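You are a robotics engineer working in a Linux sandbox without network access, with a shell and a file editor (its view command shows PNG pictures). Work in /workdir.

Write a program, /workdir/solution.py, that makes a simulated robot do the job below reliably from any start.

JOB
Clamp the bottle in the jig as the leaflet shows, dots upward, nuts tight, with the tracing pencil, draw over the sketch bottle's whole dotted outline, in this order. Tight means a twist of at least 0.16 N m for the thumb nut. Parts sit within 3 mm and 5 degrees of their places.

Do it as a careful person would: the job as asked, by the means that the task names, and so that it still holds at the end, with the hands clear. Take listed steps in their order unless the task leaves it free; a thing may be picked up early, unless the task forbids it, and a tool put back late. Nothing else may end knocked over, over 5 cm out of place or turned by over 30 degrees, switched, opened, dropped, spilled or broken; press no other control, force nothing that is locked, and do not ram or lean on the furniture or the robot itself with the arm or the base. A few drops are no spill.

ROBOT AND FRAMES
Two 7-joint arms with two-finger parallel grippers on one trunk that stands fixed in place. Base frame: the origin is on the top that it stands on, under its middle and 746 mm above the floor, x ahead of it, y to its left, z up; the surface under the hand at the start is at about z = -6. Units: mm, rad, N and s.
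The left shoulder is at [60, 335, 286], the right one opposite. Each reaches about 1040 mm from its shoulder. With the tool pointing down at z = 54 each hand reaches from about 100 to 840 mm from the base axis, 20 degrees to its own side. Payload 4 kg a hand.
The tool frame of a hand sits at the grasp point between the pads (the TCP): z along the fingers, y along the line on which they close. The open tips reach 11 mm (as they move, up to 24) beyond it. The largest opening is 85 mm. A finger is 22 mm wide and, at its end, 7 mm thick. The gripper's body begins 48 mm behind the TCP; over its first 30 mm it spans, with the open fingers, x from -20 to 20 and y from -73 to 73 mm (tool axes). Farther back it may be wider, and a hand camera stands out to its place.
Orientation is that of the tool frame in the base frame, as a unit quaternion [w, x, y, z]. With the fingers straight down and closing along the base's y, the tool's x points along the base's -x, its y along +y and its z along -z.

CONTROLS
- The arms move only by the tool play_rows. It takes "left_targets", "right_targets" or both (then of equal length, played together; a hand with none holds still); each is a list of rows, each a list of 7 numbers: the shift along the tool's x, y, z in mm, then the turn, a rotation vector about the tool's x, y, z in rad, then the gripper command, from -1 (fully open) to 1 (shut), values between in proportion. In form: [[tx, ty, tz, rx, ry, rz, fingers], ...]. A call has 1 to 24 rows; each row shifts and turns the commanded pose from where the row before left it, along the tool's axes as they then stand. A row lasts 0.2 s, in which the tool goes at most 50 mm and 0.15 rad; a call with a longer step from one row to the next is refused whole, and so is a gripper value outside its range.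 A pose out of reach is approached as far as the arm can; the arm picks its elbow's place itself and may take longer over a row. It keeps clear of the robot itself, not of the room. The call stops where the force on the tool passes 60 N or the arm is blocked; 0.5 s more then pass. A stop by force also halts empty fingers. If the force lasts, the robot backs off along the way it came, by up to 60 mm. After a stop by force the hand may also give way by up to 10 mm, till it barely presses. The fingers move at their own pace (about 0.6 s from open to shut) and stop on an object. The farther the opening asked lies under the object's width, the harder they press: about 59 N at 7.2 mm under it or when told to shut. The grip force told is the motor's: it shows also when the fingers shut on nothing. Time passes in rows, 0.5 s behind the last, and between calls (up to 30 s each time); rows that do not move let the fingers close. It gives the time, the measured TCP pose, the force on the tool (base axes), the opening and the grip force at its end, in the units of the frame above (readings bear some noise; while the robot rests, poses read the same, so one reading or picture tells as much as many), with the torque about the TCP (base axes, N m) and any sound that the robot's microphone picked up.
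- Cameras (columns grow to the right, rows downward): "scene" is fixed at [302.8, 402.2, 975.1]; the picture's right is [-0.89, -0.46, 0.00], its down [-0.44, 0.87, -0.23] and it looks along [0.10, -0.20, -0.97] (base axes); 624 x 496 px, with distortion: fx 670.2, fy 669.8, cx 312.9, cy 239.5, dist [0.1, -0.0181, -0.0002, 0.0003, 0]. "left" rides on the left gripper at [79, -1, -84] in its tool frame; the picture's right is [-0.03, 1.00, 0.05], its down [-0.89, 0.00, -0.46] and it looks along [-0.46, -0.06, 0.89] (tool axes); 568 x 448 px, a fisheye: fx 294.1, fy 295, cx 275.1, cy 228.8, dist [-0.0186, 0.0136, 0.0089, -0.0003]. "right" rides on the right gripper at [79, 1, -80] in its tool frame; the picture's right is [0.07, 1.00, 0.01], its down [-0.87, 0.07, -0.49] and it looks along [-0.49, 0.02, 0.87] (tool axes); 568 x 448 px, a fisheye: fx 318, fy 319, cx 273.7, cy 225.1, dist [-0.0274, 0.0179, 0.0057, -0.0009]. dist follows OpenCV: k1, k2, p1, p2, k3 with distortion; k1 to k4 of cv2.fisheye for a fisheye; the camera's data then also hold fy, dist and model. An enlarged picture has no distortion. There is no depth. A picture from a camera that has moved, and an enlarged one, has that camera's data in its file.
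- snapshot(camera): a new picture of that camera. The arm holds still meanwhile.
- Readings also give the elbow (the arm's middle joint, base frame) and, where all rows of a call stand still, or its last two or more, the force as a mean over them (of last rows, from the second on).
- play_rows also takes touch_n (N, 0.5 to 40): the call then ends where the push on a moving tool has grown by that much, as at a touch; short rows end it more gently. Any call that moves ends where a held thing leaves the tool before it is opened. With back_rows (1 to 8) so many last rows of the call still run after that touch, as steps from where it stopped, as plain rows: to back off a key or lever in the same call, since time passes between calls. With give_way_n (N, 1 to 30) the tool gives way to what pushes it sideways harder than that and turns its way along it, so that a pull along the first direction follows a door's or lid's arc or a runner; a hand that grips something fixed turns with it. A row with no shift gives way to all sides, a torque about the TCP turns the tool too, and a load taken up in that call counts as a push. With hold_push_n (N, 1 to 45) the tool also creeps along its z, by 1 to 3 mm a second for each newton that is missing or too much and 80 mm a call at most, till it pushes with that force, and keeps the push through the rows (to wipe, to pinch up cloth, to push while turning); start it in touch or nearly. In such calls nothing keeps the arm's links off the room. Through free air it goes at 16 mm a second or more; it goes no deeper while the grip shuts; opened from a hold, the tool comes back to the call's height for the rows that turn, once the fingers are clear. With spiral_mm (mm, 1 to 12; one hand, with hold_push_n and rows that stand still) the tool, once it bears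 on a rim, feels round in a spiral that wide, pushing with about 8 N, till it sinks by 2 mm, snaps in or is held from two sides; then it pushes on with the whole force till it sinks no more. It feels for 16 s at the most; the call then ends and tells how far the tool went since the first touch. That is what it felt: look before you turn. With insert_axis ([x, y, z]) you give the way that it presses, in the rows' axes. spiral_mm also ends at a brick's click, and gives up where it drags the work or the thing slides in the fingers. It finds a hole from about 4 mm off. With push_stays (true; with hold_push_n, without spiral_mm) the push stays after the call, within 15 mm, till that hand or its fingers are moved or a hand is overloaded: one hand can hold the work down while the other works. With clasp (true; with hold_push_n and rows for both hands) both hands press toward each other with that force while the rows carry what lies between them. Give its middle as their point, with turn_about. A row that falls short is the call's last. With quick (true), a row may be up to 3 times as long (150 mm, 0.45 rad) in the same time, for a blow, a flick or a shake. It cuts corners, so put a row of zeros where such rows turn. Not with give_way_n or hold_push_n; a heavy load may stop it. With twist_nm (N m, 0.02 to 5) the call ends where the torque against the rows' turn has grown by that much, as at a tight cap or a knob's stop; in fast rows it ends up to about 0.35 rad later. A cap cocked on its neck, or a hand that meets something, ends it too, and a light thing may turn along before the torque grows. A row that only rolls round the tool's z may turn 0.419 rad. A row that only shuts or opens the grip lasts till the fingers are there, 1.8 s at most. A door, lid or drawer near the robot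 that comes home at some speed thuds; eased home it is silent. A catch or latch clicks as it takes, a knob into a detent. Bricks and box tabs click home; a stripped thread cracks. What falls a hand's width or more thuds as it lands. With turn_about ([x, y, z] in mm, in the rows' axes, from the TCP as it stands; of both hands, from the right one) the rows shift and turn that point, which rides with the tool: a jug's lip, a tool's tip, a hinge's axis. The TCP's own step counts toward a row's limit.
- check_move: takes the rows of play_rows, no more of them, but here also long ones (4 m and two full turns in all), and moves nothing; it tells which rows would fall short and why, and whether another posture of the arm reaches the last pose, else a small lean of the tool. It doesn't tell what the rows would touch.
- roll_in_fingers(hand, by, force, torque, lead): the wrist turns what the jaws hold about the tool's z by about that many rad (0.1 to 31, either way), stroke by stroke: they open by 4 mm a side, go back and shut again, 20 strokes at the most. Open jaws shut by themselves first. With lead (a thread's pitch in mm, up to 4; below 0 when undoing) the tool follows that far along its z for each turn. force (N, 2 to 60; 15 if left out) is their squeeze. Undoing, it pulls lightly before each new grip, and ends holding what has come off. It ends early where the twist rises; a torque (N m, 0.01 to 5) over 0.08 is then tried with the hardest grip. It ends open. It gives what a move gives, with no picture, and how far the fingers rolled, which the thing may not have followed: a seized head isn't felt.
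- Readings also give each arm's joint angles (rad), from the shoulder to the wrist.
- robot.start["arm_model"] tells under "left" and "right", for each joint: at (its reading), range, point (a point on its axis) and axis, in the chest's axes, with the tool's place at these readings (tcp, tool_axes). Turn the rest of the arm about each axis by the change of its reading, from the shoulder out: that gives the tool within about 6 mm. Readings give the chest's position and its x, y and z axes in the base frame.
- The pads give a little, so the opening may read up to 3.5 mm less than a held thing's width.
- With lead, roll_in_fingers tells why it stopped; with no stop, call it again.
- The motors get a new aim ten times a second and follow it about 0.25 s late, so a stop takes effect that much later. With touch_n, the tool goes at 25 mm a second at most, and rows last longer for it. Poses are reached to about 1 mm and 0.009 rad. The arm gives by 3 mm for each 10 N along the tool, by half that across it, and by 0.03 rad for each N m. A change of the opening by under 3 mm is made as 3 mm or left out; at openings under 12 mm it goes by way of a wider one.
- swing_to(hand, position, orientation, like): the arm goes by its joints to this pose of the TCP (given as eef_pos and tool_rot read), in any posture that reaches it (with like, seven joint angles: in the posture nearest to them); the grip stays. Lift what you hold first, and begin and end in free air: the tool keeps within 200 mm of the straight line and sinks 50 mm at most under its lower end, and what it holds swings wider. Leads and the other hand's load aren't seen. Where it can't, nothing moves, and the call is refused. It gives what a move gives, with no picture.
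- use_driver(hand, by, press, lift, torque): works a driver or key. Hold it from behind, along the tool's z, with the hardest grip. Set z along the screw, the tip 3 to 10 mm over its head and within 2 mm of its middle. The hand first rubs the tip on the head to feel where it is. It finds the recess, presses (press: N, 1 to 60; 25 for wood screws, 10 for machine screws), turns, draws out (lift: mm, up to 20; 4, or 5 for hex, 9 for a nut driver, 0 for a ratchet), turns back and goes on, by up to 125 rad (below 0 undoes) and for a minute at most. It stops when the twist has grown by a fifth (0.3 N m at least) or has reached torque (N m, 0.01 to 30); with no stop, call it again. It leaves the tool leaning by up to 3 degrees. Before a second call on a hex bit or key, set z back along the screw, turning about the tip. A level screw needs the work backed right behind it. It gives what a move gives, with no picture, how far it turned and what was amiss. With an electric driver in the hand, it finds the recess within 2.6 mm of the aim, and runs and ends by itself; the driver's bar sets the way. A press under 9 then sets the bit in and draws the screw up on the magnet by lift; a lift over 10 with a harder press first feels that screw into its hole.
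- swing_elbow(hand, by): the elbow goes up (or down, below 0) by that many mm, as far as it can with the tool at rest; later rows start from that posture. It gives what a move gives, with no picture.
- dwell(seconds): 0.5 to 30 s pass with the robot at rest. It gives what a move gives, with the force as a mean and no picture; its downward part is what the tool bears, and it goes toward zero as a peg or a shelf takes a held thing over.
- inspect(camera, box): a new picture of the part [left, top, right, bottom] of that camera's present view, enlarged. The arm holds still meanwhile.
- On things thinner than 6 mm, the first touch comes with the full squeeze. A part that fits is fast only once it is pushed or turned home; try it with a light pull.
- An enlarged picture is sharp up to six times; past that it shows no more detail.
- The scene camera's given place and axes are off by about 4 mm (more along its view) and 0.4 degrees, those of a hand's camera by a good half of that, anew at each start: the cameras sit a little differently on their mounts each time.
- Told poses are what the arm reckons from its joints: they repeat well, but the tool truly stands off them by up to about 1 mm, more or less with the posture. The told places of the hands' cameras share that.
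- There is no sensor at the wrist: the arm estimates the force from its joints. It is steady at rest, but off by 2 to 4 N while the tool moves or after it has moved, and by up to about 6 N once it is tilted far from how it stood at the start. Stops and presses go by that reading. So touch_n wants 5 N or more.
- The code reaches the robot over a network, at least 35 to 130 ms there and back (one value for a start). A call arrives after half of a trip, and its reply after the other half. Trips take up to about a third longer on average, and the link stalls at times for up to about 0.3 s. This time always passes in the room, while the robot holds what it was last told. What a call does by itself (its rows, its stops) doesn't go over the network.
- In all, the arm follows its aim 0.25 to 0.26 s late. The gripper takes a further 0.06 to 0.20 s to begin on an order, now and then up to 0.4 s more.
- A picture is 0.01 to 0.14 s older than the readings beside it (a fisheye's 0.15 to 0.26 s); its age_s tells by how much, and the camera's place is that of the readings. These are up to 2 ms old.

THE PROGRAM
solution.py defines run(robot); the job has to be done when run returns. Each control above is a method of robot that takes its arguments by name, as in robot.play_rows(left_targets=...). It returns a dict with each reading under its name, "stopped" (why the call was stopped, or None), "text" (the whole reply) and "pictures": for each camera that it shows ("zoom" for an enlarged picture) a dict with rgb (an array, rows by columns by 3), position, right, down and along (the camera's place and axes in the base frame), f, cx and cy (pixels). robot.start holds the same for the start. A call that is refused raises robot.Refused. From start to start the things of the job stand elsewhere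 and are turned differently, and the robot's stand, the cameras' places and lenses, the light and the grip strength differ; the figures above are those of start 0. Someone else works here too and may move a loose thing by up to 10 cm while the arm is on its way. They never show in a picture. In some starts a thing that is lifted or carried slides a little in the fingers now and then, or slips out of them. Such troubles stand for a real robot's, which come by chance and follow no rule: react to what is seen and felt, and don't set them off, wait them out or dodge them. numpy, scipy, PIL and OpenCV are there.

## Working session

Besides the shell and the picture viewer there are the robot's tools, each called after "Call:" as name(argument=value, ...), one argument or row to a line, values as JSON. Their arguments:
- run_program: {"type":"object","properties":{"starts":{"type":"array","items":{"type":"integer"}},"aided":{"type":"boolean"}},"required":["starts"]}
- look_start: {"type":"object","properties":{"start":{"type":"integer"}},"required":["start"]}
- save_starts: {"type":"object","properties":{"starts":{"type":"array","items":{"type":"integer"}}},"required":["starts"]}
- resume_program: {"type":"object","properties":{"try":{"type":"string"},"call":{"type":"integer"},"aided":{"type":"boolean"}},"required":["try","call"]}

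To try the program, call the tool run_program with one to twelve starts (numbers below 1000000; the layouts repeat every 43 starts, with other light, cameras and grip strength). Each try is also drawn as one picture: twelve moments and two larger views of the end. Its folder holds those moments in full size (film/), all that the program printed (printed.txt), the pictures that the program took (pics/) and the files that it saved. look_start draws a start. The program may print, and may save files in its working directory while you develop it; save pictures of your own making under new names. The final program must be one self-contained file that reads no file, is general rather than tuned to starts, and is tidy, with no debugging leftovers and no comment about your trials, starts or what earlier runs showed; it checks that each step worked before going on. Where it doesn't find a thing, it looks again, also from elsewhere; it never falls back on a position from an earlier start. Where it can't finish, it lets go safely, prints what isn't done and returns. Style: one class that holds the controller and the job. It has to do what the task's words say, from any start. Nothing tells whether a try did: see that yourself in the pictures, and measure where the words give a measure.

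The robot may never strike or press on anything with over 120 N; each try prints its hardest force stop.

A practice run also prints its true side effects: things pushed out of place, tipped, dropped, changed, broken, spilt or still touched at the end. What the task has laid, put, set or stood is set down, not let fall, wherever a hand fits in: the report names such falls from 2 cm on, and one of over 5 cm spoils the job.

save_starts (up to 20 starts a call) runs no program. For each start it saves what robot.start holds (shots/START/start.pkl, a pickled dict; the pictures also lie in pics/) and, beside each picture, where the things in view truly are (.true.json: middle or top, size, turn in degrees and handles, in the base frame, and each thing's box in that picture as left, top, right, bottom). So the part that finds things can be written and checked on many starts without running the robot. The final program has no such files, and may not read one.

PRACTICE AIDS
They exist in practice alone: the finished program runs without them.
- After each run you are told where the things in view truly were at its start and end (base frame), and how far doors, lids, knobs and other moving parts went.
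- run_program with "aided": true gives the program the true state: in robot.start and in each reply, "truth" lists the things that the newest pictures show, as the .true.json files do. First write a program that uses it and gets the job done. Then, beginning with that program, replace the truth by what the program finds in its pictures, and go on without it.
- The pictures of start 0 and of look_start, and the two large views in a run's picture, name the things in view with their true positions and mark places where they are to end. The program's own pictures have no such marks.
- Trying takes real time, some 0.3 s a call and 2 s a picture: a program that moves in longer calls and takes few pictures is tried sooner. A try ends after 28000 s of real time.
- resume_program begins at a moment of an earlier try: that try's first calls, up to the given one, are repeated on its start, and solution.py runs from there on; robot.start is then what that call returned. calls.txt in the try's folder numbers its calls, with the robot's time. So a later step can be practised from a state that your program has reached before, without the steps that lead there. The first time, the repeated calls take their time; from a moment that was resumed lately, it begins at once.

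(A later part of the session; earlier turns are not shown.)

```bash
cd /workdir; wc -l src/*; cat /tmp/kin1.txt | tail -50; echo; cat /tmp/kin101.txt | tail -50; ps aux | grep python | head
```

```text
   142 src/a_geometry.py
   313 src/b_shapes.py
   140 src/c_fit.py
   128 src/d0_spot.py
   120 src/d1_dots.py
   224 src/e_arm.py
   138 src/f_robot.py
   302 src/g_plan.py
   114 src/h_look.py
   111 src/h_search.py
   302 src/i_job.py
   246 src/j_draw.py
    69 src/k_steps.py
     4 src/z_run.py
  2353 total
0/1 sim 433 cpu 22 l17/9/B l20/9/B r16 worst -5 

agent    11971  0.0  0.1   5260  4204 ?        S    10:09   0:00 sh -c python3 kin.py 1 > /tmp/kin1.txt 2>&1; python3 kin.py 101 > /tmp/kin101.txt 2>&1
agent    12017  0.0  0.0   4320  2664 ?        S    10:10   0:00 grep pythoncat: /tmp/kin101.txt: No such file or directory
```

```bash
cd /workdir; cat src/j_draw.py
```

```text
    # ------------------------------------------------------------ the bottle's dots

    def dots_view(self, hand):
        corners = on_bottle(np.array(list(itertools.product((-3, 64), (-28, 0, 28)))))
        view = self.enlarge(hand, carried(self.poses[BOTTLE], corners), 5)
        if view is None:
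            raise Trouble("the bottle is out of sight")
        self.note("skin", view["file"])
        return view

    def study_bottle(self):
        """Measures the bottle in the jig, with its frame turned to the dots; gives their spots, or None if not all show."""
        for _ in range(3):
            self.poses[BOTTLE] = self.poses[JIG] @ shift(z=BOTTLE_IN_JIG)
            hand = self.look_down_on(carried(self.poses[BOTTLE], (25, 0, BELLY_RADIUS)))
            if self.watch(hand, JIG) and self.sight(hand, BOTTLE):
                break
        else:
            raise Trouble("the bottle isn't seen in the jig")
        skin = unrolled(self.dots_view(hand), self.poses[BOTTLE])
        self.keep_skin(skin)
        spots = blue_dots(skin)
        dots = closed_loop(spots) if 5 < len(spots) < 120 else spots[:0]
        around = dots[:, 1].mean() if len(dots) > 5 else 2 * BELLY_RADIUS
        self.poses[BOTTLE] = self.poses[BOTTLE] @ turn(-around / BELLY_RADIUS * X)
        self.note("bottle", len(dots), self.bottle_offsets()[0].round(1), np.degrees(self.bottle_offsets()[1]).round(1))
        whole = len(dots) > 30 and norm(dots - np.roll(dots, 1, 0)).max() < 10
        return dots - [0, around] if whole else None

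    def bottle_offsets(self):
        """How far the bottle lies short of the end stop, and how far its dots are turned from the top."""
        pose = inverse(self.poses[JIG]) @ self.poses[BOTTLE]
        return STOP_X - BOTTLE_BODY[-1][0] - pose[0, 3], rotation_vector(pose)[0]

    def align_bottle(self, short=1.2, askew=0.04):
        """Turns the dots up and slides the bottle to the end stop, unless it lies that well; gives the dots' spots."""
        for _ in range(14):
            dots = self.study_bottle()
            offset, roll = self.bottle_offsets()
            if dots is not None and offset < short and abs(roll) < askew:
                return dots
            short, askew = min(short + 0.3, 2.5), min(askew + 0.01, 0.075)
            self.turn_bottle(offset + 1.2, -roll)
        raise Trouble("the bottle doesn't lie with its dots upward")

    def turn_bottle(self, slide, roll):
        around, first, options = self.kit_spheres(without=[JIG, *self.fitted]), level(self.poses[BOTTLE]), []
        for hand, (cost, grip, _), most in itertools.product(HANDS, SHAPES[BOTTLE]["grips"], (0.8, 0.4, 0.2)):
            last = first @ shift(x=slide) @ turn(np.clip(roll, -most, most) * X)
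            if abs(grip[0, 3] - 12) < 5 and abs((last @ grip)[2, 1]) < 0.42:
                margin = min(self.approach_margin(hand, pose @ grip, 66, around, 60) for pose in (first, last))
                cost += 3 * (hand != self.busy) + 50 * max(0, abs(roll) - most) + 1000 * (margin < 0)
                options.append((margin - cost - self.doubt(hand, first @ grip), hand, first @ grip, last @ grip))
        merit, hand, start, goal = max(options, key=lambda option: option[0])
        if merit < -500:
            raise Trouble("the bottle is out of reach")
        self.set_fingers(hand, 66)
        self.travel(hand, shift(z=60) @ start)
        if self.feel(hand, start) > 3:
            raise Trouble("something is in the way of the bottle")
        self.settle(hand, start)
        self.set_fingers(hand, SHAPES[BOTTLE]["width"] - 3)
        self.move(hand, goal, 2, 0.04, pressing=True, touch_n=15)
        self.set_fingers(hand, 66)
        self.rise(hand, 60, 10)

    # ------------------------------------------------------------ drawing

    def tip(self, hand):
        """Where the pencil's tip is, in the bottle's frame."""
        return (inverse(self.poses[BOTTLE]) @ self.tool(hand) @ self.held[hand][1])[:3, 3]

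    def tip_to(self, hand, point):
        """The tool pose that brings the pencil's tip to a point in the bottle's frame."""
        now = (self.aims[hand] @ self.held[hand][1])[:3, 3]
        return shift(*(carried(self.poses[BOTTLE], point) - now)) @ self.aims[hand]

    def find_tip(self, hand, point):
        """Holds the pencil before a point of the bottle, and notes how it has swivelled in the fingers."""
        in_hand, eye = self.held[hand][1], self.mounts[hand][:3, 3]
        self.move(hand, self.tip_to(hand, point) @ shift(*18 * unit(eye - in_hand[:3, 3])), 15)
        self.rest()
        self.check_hold(hand)
        view = self.enlarge(hand, (self.tool(hand) @ in_hand)[:3, 3], 11)
        pixel = lead_tip(view, view["tool"] @ in_hand)
        self.note("tip", view["file"], pixel)
        if pixel is None:
            raise Trouble("the pencil's tip isn't seen")
        pivot = carried(in_hand, PENCIL_PIVOT * Z)
        axes = pivot - eye - np.outer(np.arange(140, 210, 0.1), sight_lines(view, pixel) @ view["tool"][:3, :3])
        swivel = np.cross(in_hand[:3, 2], unit(axes[np.abs(norm(axes) - PENCIL_PIVOT).argmin()]))
        self.held[hand] = PENCIL, nudged(in_hand, shift(*pivot), np.append(0 * Z, swivel))

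    def register(self, hand, dots):
        """Finds from pictures where the dots and the pencil's tip are; gives how far off they were."""
        bottle, tip = self.poses[BOTTLE], self.held[hand][1][:3, 3]
        ends = on_bottle(np.array([(dots[:, 0].min(), 0), (dots[:, 0].max(), 0)]))
        self.find_tip(hand, ends[(carried(bottle, ends) @ self.aims[hand][:3, 0]).argmin()])
        pose = follow_dots(self.dots_view(hand), bottle, dots)
        if pose is None:
            raise Trouble("the dots aren't where they were")
        self.poses[BOTTLE] = pose
        change = carried(pose - bottle, ends) - self.aims[hand][:3, :3] @ (self.held[hand][1][:3, 3] - tip)
        self.note("register", change.ravel(), self.held[hand][1][:3, 3], np.multiply(self.bottle_offsets(), [1, 57.3]))
        return norm(change[:, :2]).max()

    def touch_down(self, hand, spot, height):
        """Lowers the pencil onto a spot, from a height that covers all doubt; gives the force read in the air.

        The touch also tells how far the tip is from the camera.
        """
        outward = outward_at(spot)
        self.move(hand, self.tip_to(hand, on_bottle(spot) + (height + 3) * outward), 15)
        self.move(hand, self.tip_to(hand, on_bottle(spot) + height * outward))
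        up, forces = self.poses[BOTTLE][:3, :3] @ outward, [self.force(hand)]
        for _ in range(int(5 * height + 8)):
            self.move(hand, shift(*-0.4 * up) @ self.aims[hand], pressing=True)
            self.check_hold(hand)
            forces.append(self.force(hand))
            idle = np.median(forces[-10:-2] or forces[:1], axis=0)
            if min((forces[-2:] - idle) @ up) > 1.6:
                self.note("touch", np.round(forces @ up, 1), skin_height(self.tip(hand)).round(1))
                sight = unit((self.held[hand][1] - self.mounts[hand])[:3, 3])
                deeper = skin_height(self.tip(hand)) / -(up @ self.aims[hand][:3, :3] @ sight)
                self.held[hand] = PENCIL, shift(*deeper * sight) @ self.held[hand][1]
                return idle
        raise Trouble("the pencil doesn't touch the bottle")

    def trace(self, hand, path, idle, wanted):
        """Draws along a path of close spots, beginning in touch; gives the spots that the tip was pressed along.

        The arm is springy and the tip drags behind its aim, so each step pulls the tip toward a spot a little ahead.
        """
        bottle = self.poses[BOTTLE]
        axis = (inverse(bottle) @ self.aims[hand] @ self.held[hand][1])[:3, 2]
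        give = SIDE_GIVE * np.eye(3) + (END_GIVE - SIDE_GIVE) * np.outer(axis, axis)
        at, push, drag, felt, drawn = 0, 0.8 * wanted, 0.6 * wanted, [wanted], [np.zeros((0, 2))]
        for _ in range(len(path) // 3):
            tip = self.tip(hand)
            at += norm(path[at:at + 30] - spot_under(tip)).argmin()
            if at >= len(path) - 9:
                self.note("trace", np.round(felt, 1))
                return np.vstack(drawn)
            outward = outward_at(path[at + 8])
            goal = on_bottle(path[at + 8]) + skin_height(tip) * outward
            onward = unit(goal - tip)
            stopped = self.move(hand, self.tip_to(hand, goal + give @ (drag * onward - push * outward)), 1.2, pressing=True)
            felt.append((self.force(hand) - idle) @ bottle[:3, :3] @ outward)
            if stopped or felt[-1] > 15 or norm(self.tip(hand) - on_bottle(path[at + 8])) > 6:
                break
            if np.mean(felt[-2:]) > 1:
                drawn.append(np.linspace(spot_under(tip), spot_under(self.tip(hand)), 10))
            push = np.clip(push + 0.35 * np.clip(wanted - felt[-1], -3, 3), 0, 9)
            drag = np.clip(drag + 0.4 * (goal - self.tip(hand)) @ onward / SIDE_GIVE, 0, 8)
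        self.note("trace", np.round(felt, 1))
        raise Trouble("the pencil doesn't follow the outline")

    def trace_outline(self, hand, dots):
        """Goes over the outline twice, and again where a stroke may have missed it.

        On the bottle's sides the round tip bears with its inner flank, so the strokes are spread a little.
        """
        loop = evenly(dots, 0.25)
        blank = np.ones(len(loop), bool)
        self.register(hand, dots)
        self.touch_down(hand, loop[loop[:, 0].argmin()], 6)
        self.rise(hand, 6)
        for count, stroke in enumerate(downhill_strokes(loop) * 5):
            if count < 8 or blank[stroke[10:-16]].any():
                spread = [1, 1.02 + 0.04 * (count // 4 % 2)]
                idle = self.touch_down(hand, loop[stroke[0]], 2.0)
                drawn = self.trace(hand, loop[stroke] * spread, idle, PENCIL_PUSH + (count >= 8)) / spread
                self.note("miss", np.percentile(cdist(drawn, loop).min(1), [50, 90, 100]))
                self.rise(hand, 16)
                if self.register(hand, dots) < 1.6:
                    blank &= cdist(loop, drawn).min(1, initial=np.inf) > 1.5
                self.note("blank", blank.sum())
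        if blank.any():
            raise Trouble("a part of the outline isn't drawn over")

    def plan_pencil(self):
        """The best way to draw with the pencil, and to take it for that."""
        best = dict(merit=-np.inf)
        for hand in [self.holder(PENCIL)] if self.holder(PENCIL) else HANDS:
            plan = self.plan_seat(PENCIL, hands=[hand])
            if plan["merit"] > best["merit"]:
                drawing = self.plan_drawing(hand, plan["grip"])
                best = max(best, {**plan, **drawing, "merit": plan["merit"] + drawing["merit"] - 30}, key=lambda option: option["merit"])
        return best

    def draw(self):
        """Traces the dotted outline with the pencil, while the other hand keeps the bottle from rolling."""
        self.put_pencil_back()
        dots = self.align_bottle()
        plan = self.fetch(PENCIL, self.plan_pencil)
        hand = plan["hand"]
        self.note("draw", hand, plan["merit"], plan["poses"][0][:3, 2], plan["holds"][0][:3, 2], plan["holds"][0][:3, 3])
        self.make_way(other(hand), swept(self.arms[hand], [self.poses[JIG] @ pose for pose in plan["poses"]]))
        self.travel(hand, self.poses[JIG] @ plan["poses"][-1])
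        if not self.watch(hand, JIG):
            raise Trouble("the jig has moved")
        with self.holding_down(other(hand), plan["holds"]):
            try:
                self.trace_outline(hand, dots)
            except Trouble:
                if hand in self.held:
                    self.rise(hand, 16)
                    self.register(hand, dots)
                raise
            finally:
                self.rise(hand, 15, 8)
                self.move(hand, self.poses[JIG] @ plan["poses"][-1], 10)

    def look_at_tip(self, hand):
        plan = self.plan(PENCIL, None, [], *self.seats(PENCIL), [JIG, *self.fitted])
        if "hand" in plan:
            self.travel(hand, shift(z=35) @ plan["place"] @ plan["grip"])
            self.find_tip(hand, on_bottle(np.array([33.0, 0.0])))

    def put_pencil_back(self):
        """Stands the pencil in its block, wherever it is."""
        for _ in range(8):
            if PENCIL in self.lost:
                self.search(PENCIL)
            if self.riders(PENCIL):
                return
            hand, plan = self.holder(PENCIL), self.plan_relay(PENCIL)
            if "hand" not in plan:
                break
            if not hand:
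                self.take(PENCIL, plan)
                continue
            seat = inverse(self.poses[PENCIL_BLOCK]) @ plan["place"] @ plan["grip"]
            self.travel(hand, within_reach(self.arms[hand], shift(z=65) @ self.poses[PENCIL_BLOCK] @ seat))
            if self.watch(hand, PENCIL_BLOCK):
                goal = self.poses[PENCIL_BLOCK] @ seat
                self.feel(hand, shift(z=39) @ goal, 6)
                self.settle(hand, shift(z=39) @ goal)
                if self.feel(hand, goal, 6) < 14:
                    self.let_go(hand, 85)
                    self.watch(hand, PENCIL)
                else:
                    self.rise(hand, 45)
                    self.look_at_tip(hand)
        raise Trouble("the pencil doesn't go into its block")
```

```bash
cd /workdir; cat src/i_job.py src/k_steps.py src/z_run.py
```

```text
    # ------------------------------------------------------------ taking and setting down

    def settle(self, hand, goal, within=0.3):
        """Moves to a goal close by. The joints stick in very small moves, so it backs off before each correction."""
        for _ in range(5):
            self.move(hand, goal, 12)
            self.rest()
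            if norm((goal - self.tool(hand))[:3, 3] * [1, 1, 0.4]) < within:
                return
            self.move(hand, shift(1.2, 1.2, 2) @ goal)
        self.move(hand, goal)

    def wriggle(self, hand, width, force=8.0):
        """Presses the held thing down in a small spiral till it slips on."""
        self.play(hand, [[0.0] * 6 + [self.grips[hand]]] * 2, hold_push_n=force, spiral_mm=width,
                  insert_axis=[float(v) for v in -self.tool(hand)[2, :3]])
        self.aims[hand] = self.tool(hand)

    def feel(self, hand, goal, force=10.0):
        """Moves slowly toward a goal till something is touched; gives how far above the goal the tool ends."""
        self.move(hand, goal, 4, touch_n=force)
        return self.tool(hand)[2, 3] - goal[2, 3]

    def rise(self, hand, height, step=15.0):
        self.move(hand, within_reach(self.arms[hand], shift(z=height) @ self.aims[hand], 4), step)

    def grasp(self, name, plan):
        """Shuts the fingers on a thing as planned, unless it turns out to have moved; tells which."""
        hand, grip, width = plan["hand"], plan["grip"], plan["width"]
        self.set_fingers(hand, width + plan["gape"])
        self.travel(hand, within_reach(self.arms[hand], drawn_back(self.poses[name] @ grip)))
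        if not self.watch(hand, name):
            return False
        goal = self.poses[name] @ grip
        for pose in (goal @ shift(z=-45), goal):
            self.feel(hand, pose)
            if gap(self.tool(hand), pose)[0] > 3.5:
                self.move(hand, self.tool(hand) @ shift(z=-50), 10)
                raise Trouble(f"something is in the way of the {name}")
        self.settle(hand, goal, 0.35 if name in NUTS else 0.8)
        self.set_fingers(hand, 0)
        self.rest()
        if abs(self.opening(hand) - width) > 3:
            self.set_fingers(hand, width + plan["gape"])
            self.rise(hand, 60)
            raise Trouble(f"the fingers missed the {name}")
        return True

    def take(self, name, plan):
        hand = plan["hand"]
        if self.grasp(name, plan):
            self.held[hand] = name, inverse(self.tool(hand)) @ self.poses.pop(name)
            self.rise(hand, 45 if name in HOLDERS else 25, 6)
            self.check_hold(hand)

    def fetch(self, name, planner):
        """Gets a thing into a hand in a grip that the planner can use, by way of other places if need be; gives the plan."""
        for _ in range(14):
            if name in self.lost:
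                self.search(name)
            hand, plan = self.holder(name), planner()
            if hand and "hand" in plan:
                return plan
            if "hand" not in plan:
                plan = self.plan_relay(name)
                self.note("relay", name, plan["merit"], plan.get("place", np.eye(4))[:3, 2:].T.ravel())
            self.note("plan", name, plan["merit"], plan.get("hand"), plan.get("gape"))
            if "hand" not in plan:
                self.shift_jig(planner)
            elif not hand:
                self.take(name, plan)
            elif name == PENCIL:
                self.put_pencil_back()
            else:
                self.set_down(hand, plan["place"])
        raise Trouble(f"the {name} couldn't be picked up")

    def set_down(self, hand, place):
        self.travel(hand, shift(z=25) @ place @ inverse(self.held[hand][1]))
        self.fit_in_hand(hand, 0)
        self.feel(hand, shift(z=-12) @ place @ inverse(self.held[hand][1]), 6)
        self.let_go(hand)

    def shift_jig(self, planner):
        """Slides the jig by its end stop a little way out of a tight spot, if possible to where the planner finds a way."""
        def ease(pose):
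            ends = carried(pose, grid((STUD_X, STOP_X), (-HOLE_OFFSET, HOLE_OFFSET), [0]))[:, :2]
            spans = cdist(ends, [(0, 0), *[arm["shoulder"][:2] for arm in self.arms.values()]])
            return min(spans.min(), 1000 - spans[:, 1:].min(1).max(), 1200 - spans.max())

        start, around = self.poses[JIG], self.kit_spheres(without=[JIG, *self.fitted])
        places = [start @ flat_pose(*spot, yaw) for spot in circle(0 * Z, 42, 12)[:, :3] for yaw in (0, -0.2, 0.2, -0.4, 0.4)]
        places = [place for place in sorted(places, key=ease, reverse=True) if solid_clearance(SHAPES[JIG]["solids"], place, around) > 8]
        plans = (self.plan(JIG, start, SHAPES[JIG]["grips"], [place], touched=self.fitted) for place in places)
        chosen = None
        for plan in itertools.islice((plan for plan in plans if "hand" in plan), 8):
            self.move_record(JIG, plan["place"])
            works = "hand" in planner()
            self.move_record(JIG, start)
            if works or chosen is None and ease(plan["place"]) > ease(start) + 15 and ease(start) < 250:
                chosen = plan
            if works:
                break
        if chosen is None:
            raise Trouble("there is no room for the hands")
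        self.note("shift", JIG, ease(start), works)
        if self.grasp(JIG, chosen):
            hand = chosen["hand"]
            self.move(hand, chosen["place"] @ chosen["grip"], 3, 0.03, pressing=True)
            self.move_record(JIG, at_height(level(self.tool(hand) @ inverse(chosen["grip"])), self.table))
            self.set_fingers(hand, chosen["width"] + chosen["gape"])
            self.rise(hand, 70)
            self.measure_jig()

    def let_go(self, hand, clear=60.0):
        self.check_hold(hand)
        name, in_hand = self.held.pop(hand)
        self.poses[name] = self.tool(hand) @ in_hand
        self.set_fingers(hand, self.opening(hand) + 10)
        self.rise(hand, clear, 10)

    def holding_at(self, hand, seat):
        """The tool pose that brings the held thing to a pose in the jig's frame."""
        return self.poses[JIG] @ seat @ inverse(self.held[hand][1])

    def bring_over(self, hand, seat, height, details=()):
        """Measures the jig and the held thing, and brings that to the height above the table, over its seat."""
        over, bottom = at_height(seat, height), SHAPES[self.held[hand][0]]["skin"][:, 2].min()
        for _ in range(3):
            tool = self.holding_at(hand, at_height(seat, max(height + 35, STUD_TOP + 15 - bottom)))
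            rooms = partial(self.rooms, hand, kit=self.kit_spheres(), neighbour=self.other_arm(hand)[:1])
            lookouts = [within_reach(self.arms[hand], tool @ shift(y=y)) for y in (-40, 40, -20, 20, 0)]
            self.travel(hand, max(lookouts, key=lambda pose: min(12, *rooms(pose)) - self.doubt(hand, pose, 10)))
            if self.watch(hand, JIG, details):
                break
        else:
            raise Trouble("the jig base isn't at rest")
        self.fit_in_hand(hand)
        above = self.holding_at(hand, over)
        self.move(hand, within_reach(self.arms[hand], at_height(above, self.aims[hand][2, 3] - 10)), 20)
        self.feel(hand, shift(z=8) @ above)
        self.fit_in_hand(hand)
        self.settle(hand, self.holding_at(hand, over))

    # ------------------------------------------------------------ building the jig

    def mount(self, name):
        """Sets a chock, the bottle, the clamp bar or a nut in its place."""
        if name in self.fitted:
            return
        if name in self.lost and self.is_seated(self.measure_jig(), name):
            return
        plan = self.fetch(name, partial(self.plan_seat, name))
        hand, seat = plan["hand"], inverse(self.poses[JIG]) @ plan["place"]
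        entry = {BELLY_CHOCK: PEG_TOP, BOTTLE: BOTTLE_IN_JIG + 22}.get(name, STUD_TOP)
        sides = [NUT_SIDES[name]] if name in NUTS else [] if name == BOTTLE else [-1, 1]
        for _ in range(3):
            self.bring_over(hand, seat, entry + 4, [(seat[0, 3], side * HOLE_OFFSET, z) for side in sides for z in (entry - 16, entry)])
            if self.lower(hand, self.holding_at(hand, seat)):
                break
            self.move(hand, self.holding_at(hand, at_height(seat, entry + 15)), 4, touch_n=25)
        else:
            raise Trouble(f"the {name} doesn't go into its place")
        if name == BOTTLE:
            self.rise(hand, 1.5)
            self.move(hand, nudged(self.aims[hand], self.poses[JIG], [3, 0, 0, 0, 0, 0]), 1, pressing=True, touch_n=15)
        self.let_go(hand, 85)
        self.lost[name] = self.poses[name]
        if not (self.watch(hand, JIG) and self.is_seated(hand, name) or self.is_seated(self.measure_jig(), name)):
            raise Trouble(f"the {name} doesn't sit in its place")

    def is_seated(self, hand, name):
        """Looks whether a part sits in its place in the jig, and notes it as fitted or as lost."""
        seat = self.poses[name] = self.seats(name)[0][0]
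        if name in NUTS:
            height = self.nut_height(hand, name)
            seated = height is not None and height < THREAD_TOP - NUT_IN_JIG + 3.5
        else:
            seated = self.sight(hand, name, tilt=0.03) and np.less(gap(seat, self.poses[name]), (7 if name == BOTTLE else 2.7, 0.07)).all()
        if seated:
            self.fitted.append(name)
        del (self.lost if seated else self.poses)[name]
        return seated

    def lower(self, hand, goal):
        """Lowers the held thing onto its seat, easing it over edges that catch; tells whether it got there."""
        left, before = self.feel(hand, shift(z=-3) @ goal, 8) - 3, np.inf
        self.check_hold(hand)
        while 3.5 < left < before - 2:
            self.wriggle(hand, 1.5)
            self.check_hold(hand)
            left, before = (self.tool(hand) - goal)[2, 3], left
        self.note("left", left, self.force(hand))
        return left <= 3.5

    @contextmanager
    def holding_down(self, hand, holds):
        """Presses on the work meanwhile: the base is so light that it turns with a nut, and the bottle follows the pencil."""
        self.set_fingers(hand, 0)
        for hold in holds:
            goal = self.poses[JIG] @ hold
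            start, way = self.aims[hand], self.route(hand, drawn_back(goal), effort=60)
            if not way:
                continue
            self.drive(hand, way)
            try:
                self.move(hand, shift(z=12) @ goal, 10, touch_n=10)
                if self.feel(hand, shift(z=-6) @ goal, 8) < 10:
                    self.move(hand, shift(z=-7) @ self.tool(hand), 3, pressing=True)
                    self.note("hold", self.force(hand), (self.tool(hand) - goal)[:3, 3])
                    yield
                    return
            finally:
                self.move(hand, shift(z=12) @ goal, 4)
                self.drive(hand, [*straight(self.aims[hand], way[-1], 15), *way[-2::-1], start])
        raise Trouble("the jig can't be held down")

    def twist(self, hand):
        """The last joint's angle, and the torque about the upright that the arm reads there."""
        return self.joints(hand)[6], self.reading[hand + "_torque"][2]

    def reach_nut(self, hand, name, stroke):
        goal = self.poses[JIG] @ stroke[0]
        self.set_fingers(hand, 36)
        if any(self.feel(hand, shift(z=height) @ goal) > 3 for height in (22, 0)):
            raise Trouble(f"something is in the way of the {name}")
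        self.settle(hand, goal)

    def grip_nut(self, hand, name, first, opening):
        self.set_fingers(hand, 36)
        self.move(hand, first)
        self.straighten(hand, 130)
        self.set_fingers(hand, opening)
        if abs(self.opening(hand) - SHAPES[name]["width"]) > 2.5:
            raise Trouble(f"the {name} isn't between the fingers")

    def run_down(self, hand, name, stroke, angle):
        """Turns a loose nut by up to an angle, or till it resists twice in a row."""
        first, last = self.poses[JIG] @ stroke[0], shift(z=-0.8) @ self.poses[JIG] @ stroke[-1]
        stops = 0
        while angle > gap(first, last)[1] and stops < 2:
            self.grip_nut(hand, name, first, 19)
            stops = stops + 1 if self.move(hand, last, pressing=True, twist_nm=0.7) else 0
            angle -= gap(first, self.tool(hand))[1]
        self.note("run down", angle, stops)
        self.set_fingers(hand, 36)

    def tighten(self, hand, name, stroke):
        """Turns a nut in small steps till it resists well over TIGHT; gives that twist.

        The arm's torque reading depends on the wrist's angle, so a stroke with open fingers gives its zero.
        """
        first = self.poses[JIG] @ stroke[0]
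        steps = straight(first, self.poses[JIG] @ stroke[-1], 30, 0.101)
        idle, twists = [], []
        for pose in steps:
            self.move(hand, pose)
            idle.append(self.twist(hand))
        self.note("idle", np.array(idle).T)
        while len(twists) < 200:
            self.grip_nut(hand, name, first, 0)
            for pose in steps:
                self.move(hand, pose, pressing=True)
                angle, torque = self.twist(hand)
                twists.append(torque - np.interp(angle, *np.transpose(sorted(idle))))
                for count, share in ((4, 1.8), (12, 1.25)):
                    if len(twists) >= count and np.mean(twists[-count:]) > share * TIGHT:
                        self.note("twists", np.array(twists))
                        return np.mean(twists[-count:])
        self.note("twists", np.array(twists))
        raise Trouble(f"the {name} doesn't come tight")

    def screw(self, name):
        """Runs a nut down its stud and tightens it."""
        plan = self.plan_screwing(name)
        if "hand" not in plan:
            self.shift_jig(partial(self.plan_screwing, name))
            raise Trouble(f"there is no room to turn the {name}")
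        hand, stroke = plan["hand"], plan["poses"]
        self.note("screw", hand, plan["merit"], len(stroke), plan["holds"][0][:3, 3])
        self.set_fingers(hand, 44)
        self.travel(hand, within_reach(self.arms[hand], shift(z=75) @ self.poses[JIG] @ stroke[0]))
        self.make_way(other(hand), swept(self.arms[hand], [self.poses[JIG] @ pose for pose in stroke]), 70)
        if not self.watch(hand, JIG):
            raise Trouble("the jig has moved")
        loose = self.nut_height(hand, name)
        if loose is None:
            raise Trouble(f"the {name} isn't seen on its stud")
        self.reach_nut(hand, name, stroke)
        self.move(hand, self.poses[JIG] @ stroke[len(stroke) // 2])
        self.straighten(hand, 30)
        with self.holding_down(other(hand), plan["holds"]):
            try:
                self.run_down(hand, name, stroke, 2 * np.pi * (min(loose, THREAD_TOP - NUT_IN_JIG) - 0.7) / LEAD)
                twist = self.tighten(hand, name, stroke[2:7] if len(stroke) > 5 else stroke)
            finally:
                self.set_fingers(hand, 36)
                self.rise(hand, 20)
                self.move(hand, shift(z=20) @ self.poses[JIG] @ stroke[len(stroke) // 2])
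        self.rise(hand, 55)
        self.note("tight", twist, self.nut_height(hand, name))

    # ------------------------------------------------------------ the whole job

    def recover(self):
        """After trouble, notes what has left the fingers and gets both hands up into free air."""
        self.rest(1.5)
        for hand in HANDS:
            with suppress(Trouble):
                self.check_hold(hand)
            self.aims[hand] = self.tool(hand)
            low = self.table + 150 - self.aims[hand][2, 3]
            if low > 0:
                self.rise(hand, low, 8)

    def attempt(self, step, tries=8):
        """Carries a step out, trying other ways after trouble; gives the last trouble if none worked."""
        self.spoilt.clear()
        for _ in range(tries):
            try:
                step()
                return None
            except (Trouble, self.robot.Refused) as trouble:
                reason = str(trouble)
                self.note("TROUBLE", reason)
            if self.busy:
                self.spoilt.append((self.busy, self.last_goal))
            self.recover()
        return reason

    def steps(self):
        yield "finding the kit", self.survey
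        for name in (BELLY_CHOCK, NECK_CHOCK, BOTTLE, BAR, *NUTS):
            yield f"fitting the {name}", partial(self.mount, name)
            if name == BOTTLE:
                yield "turning the dots upward", self.align_bottle
        for name in NUTS:
            yield f"tightening the {name}", partial(self.screw, name)
        yield "tracing the outline", self.draw
        yield "putting the pencil back", self.put_pencil_back
        yield "checking the bottle", partial(self.align_bottle, 2.5, 0.07)

    def put_away(self):
        """Sets down whatever the hands hold."""
        for hand, (name, _) in list(self.held.items()):
            if name == PENCIL and len(self.spoilt) < 2:
                self.put_pencil_back()
                continue
            pose = resting(name, rotation_vector(self.tool(hand) @ self.held[hand][1]))
            places = [flat_pose(*spot, self.table, yaw) @ pose for spot in self.free_spots(name) for yaw in np.arange(8) * np.pi / 4]
            plan = self.plan(name, None, [], places)
            if "hand" in plan:
                self.set_down(hand, plan["place"])

    def stand_clear(self):
        for hand in HANDS:
            if self.tool(hand)[2, 3] < self.table + 220:
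                self.travel(hand, within_reach(self.arms[hand], at_height(self.aims[hand], self.table + 240)))

    def run(self):
        steps = list(self.steps())
        for index, (_, step) in enumerate(steps):
            reason = self.attempt(step)
            if reason:
                self.attempt(self.put_away)
                print(f"Stopped, as {reason}. Not done: " + ", ".join(title for title, _ in steps[index:]) + ".")
                break
        else:
            print("The bottle is clamped, its outline is traced and the pencil is back in its block.")
        self.attempt(self.stand_clear, 2)


def run(robot):
    SketchingJob(robot).run()
```

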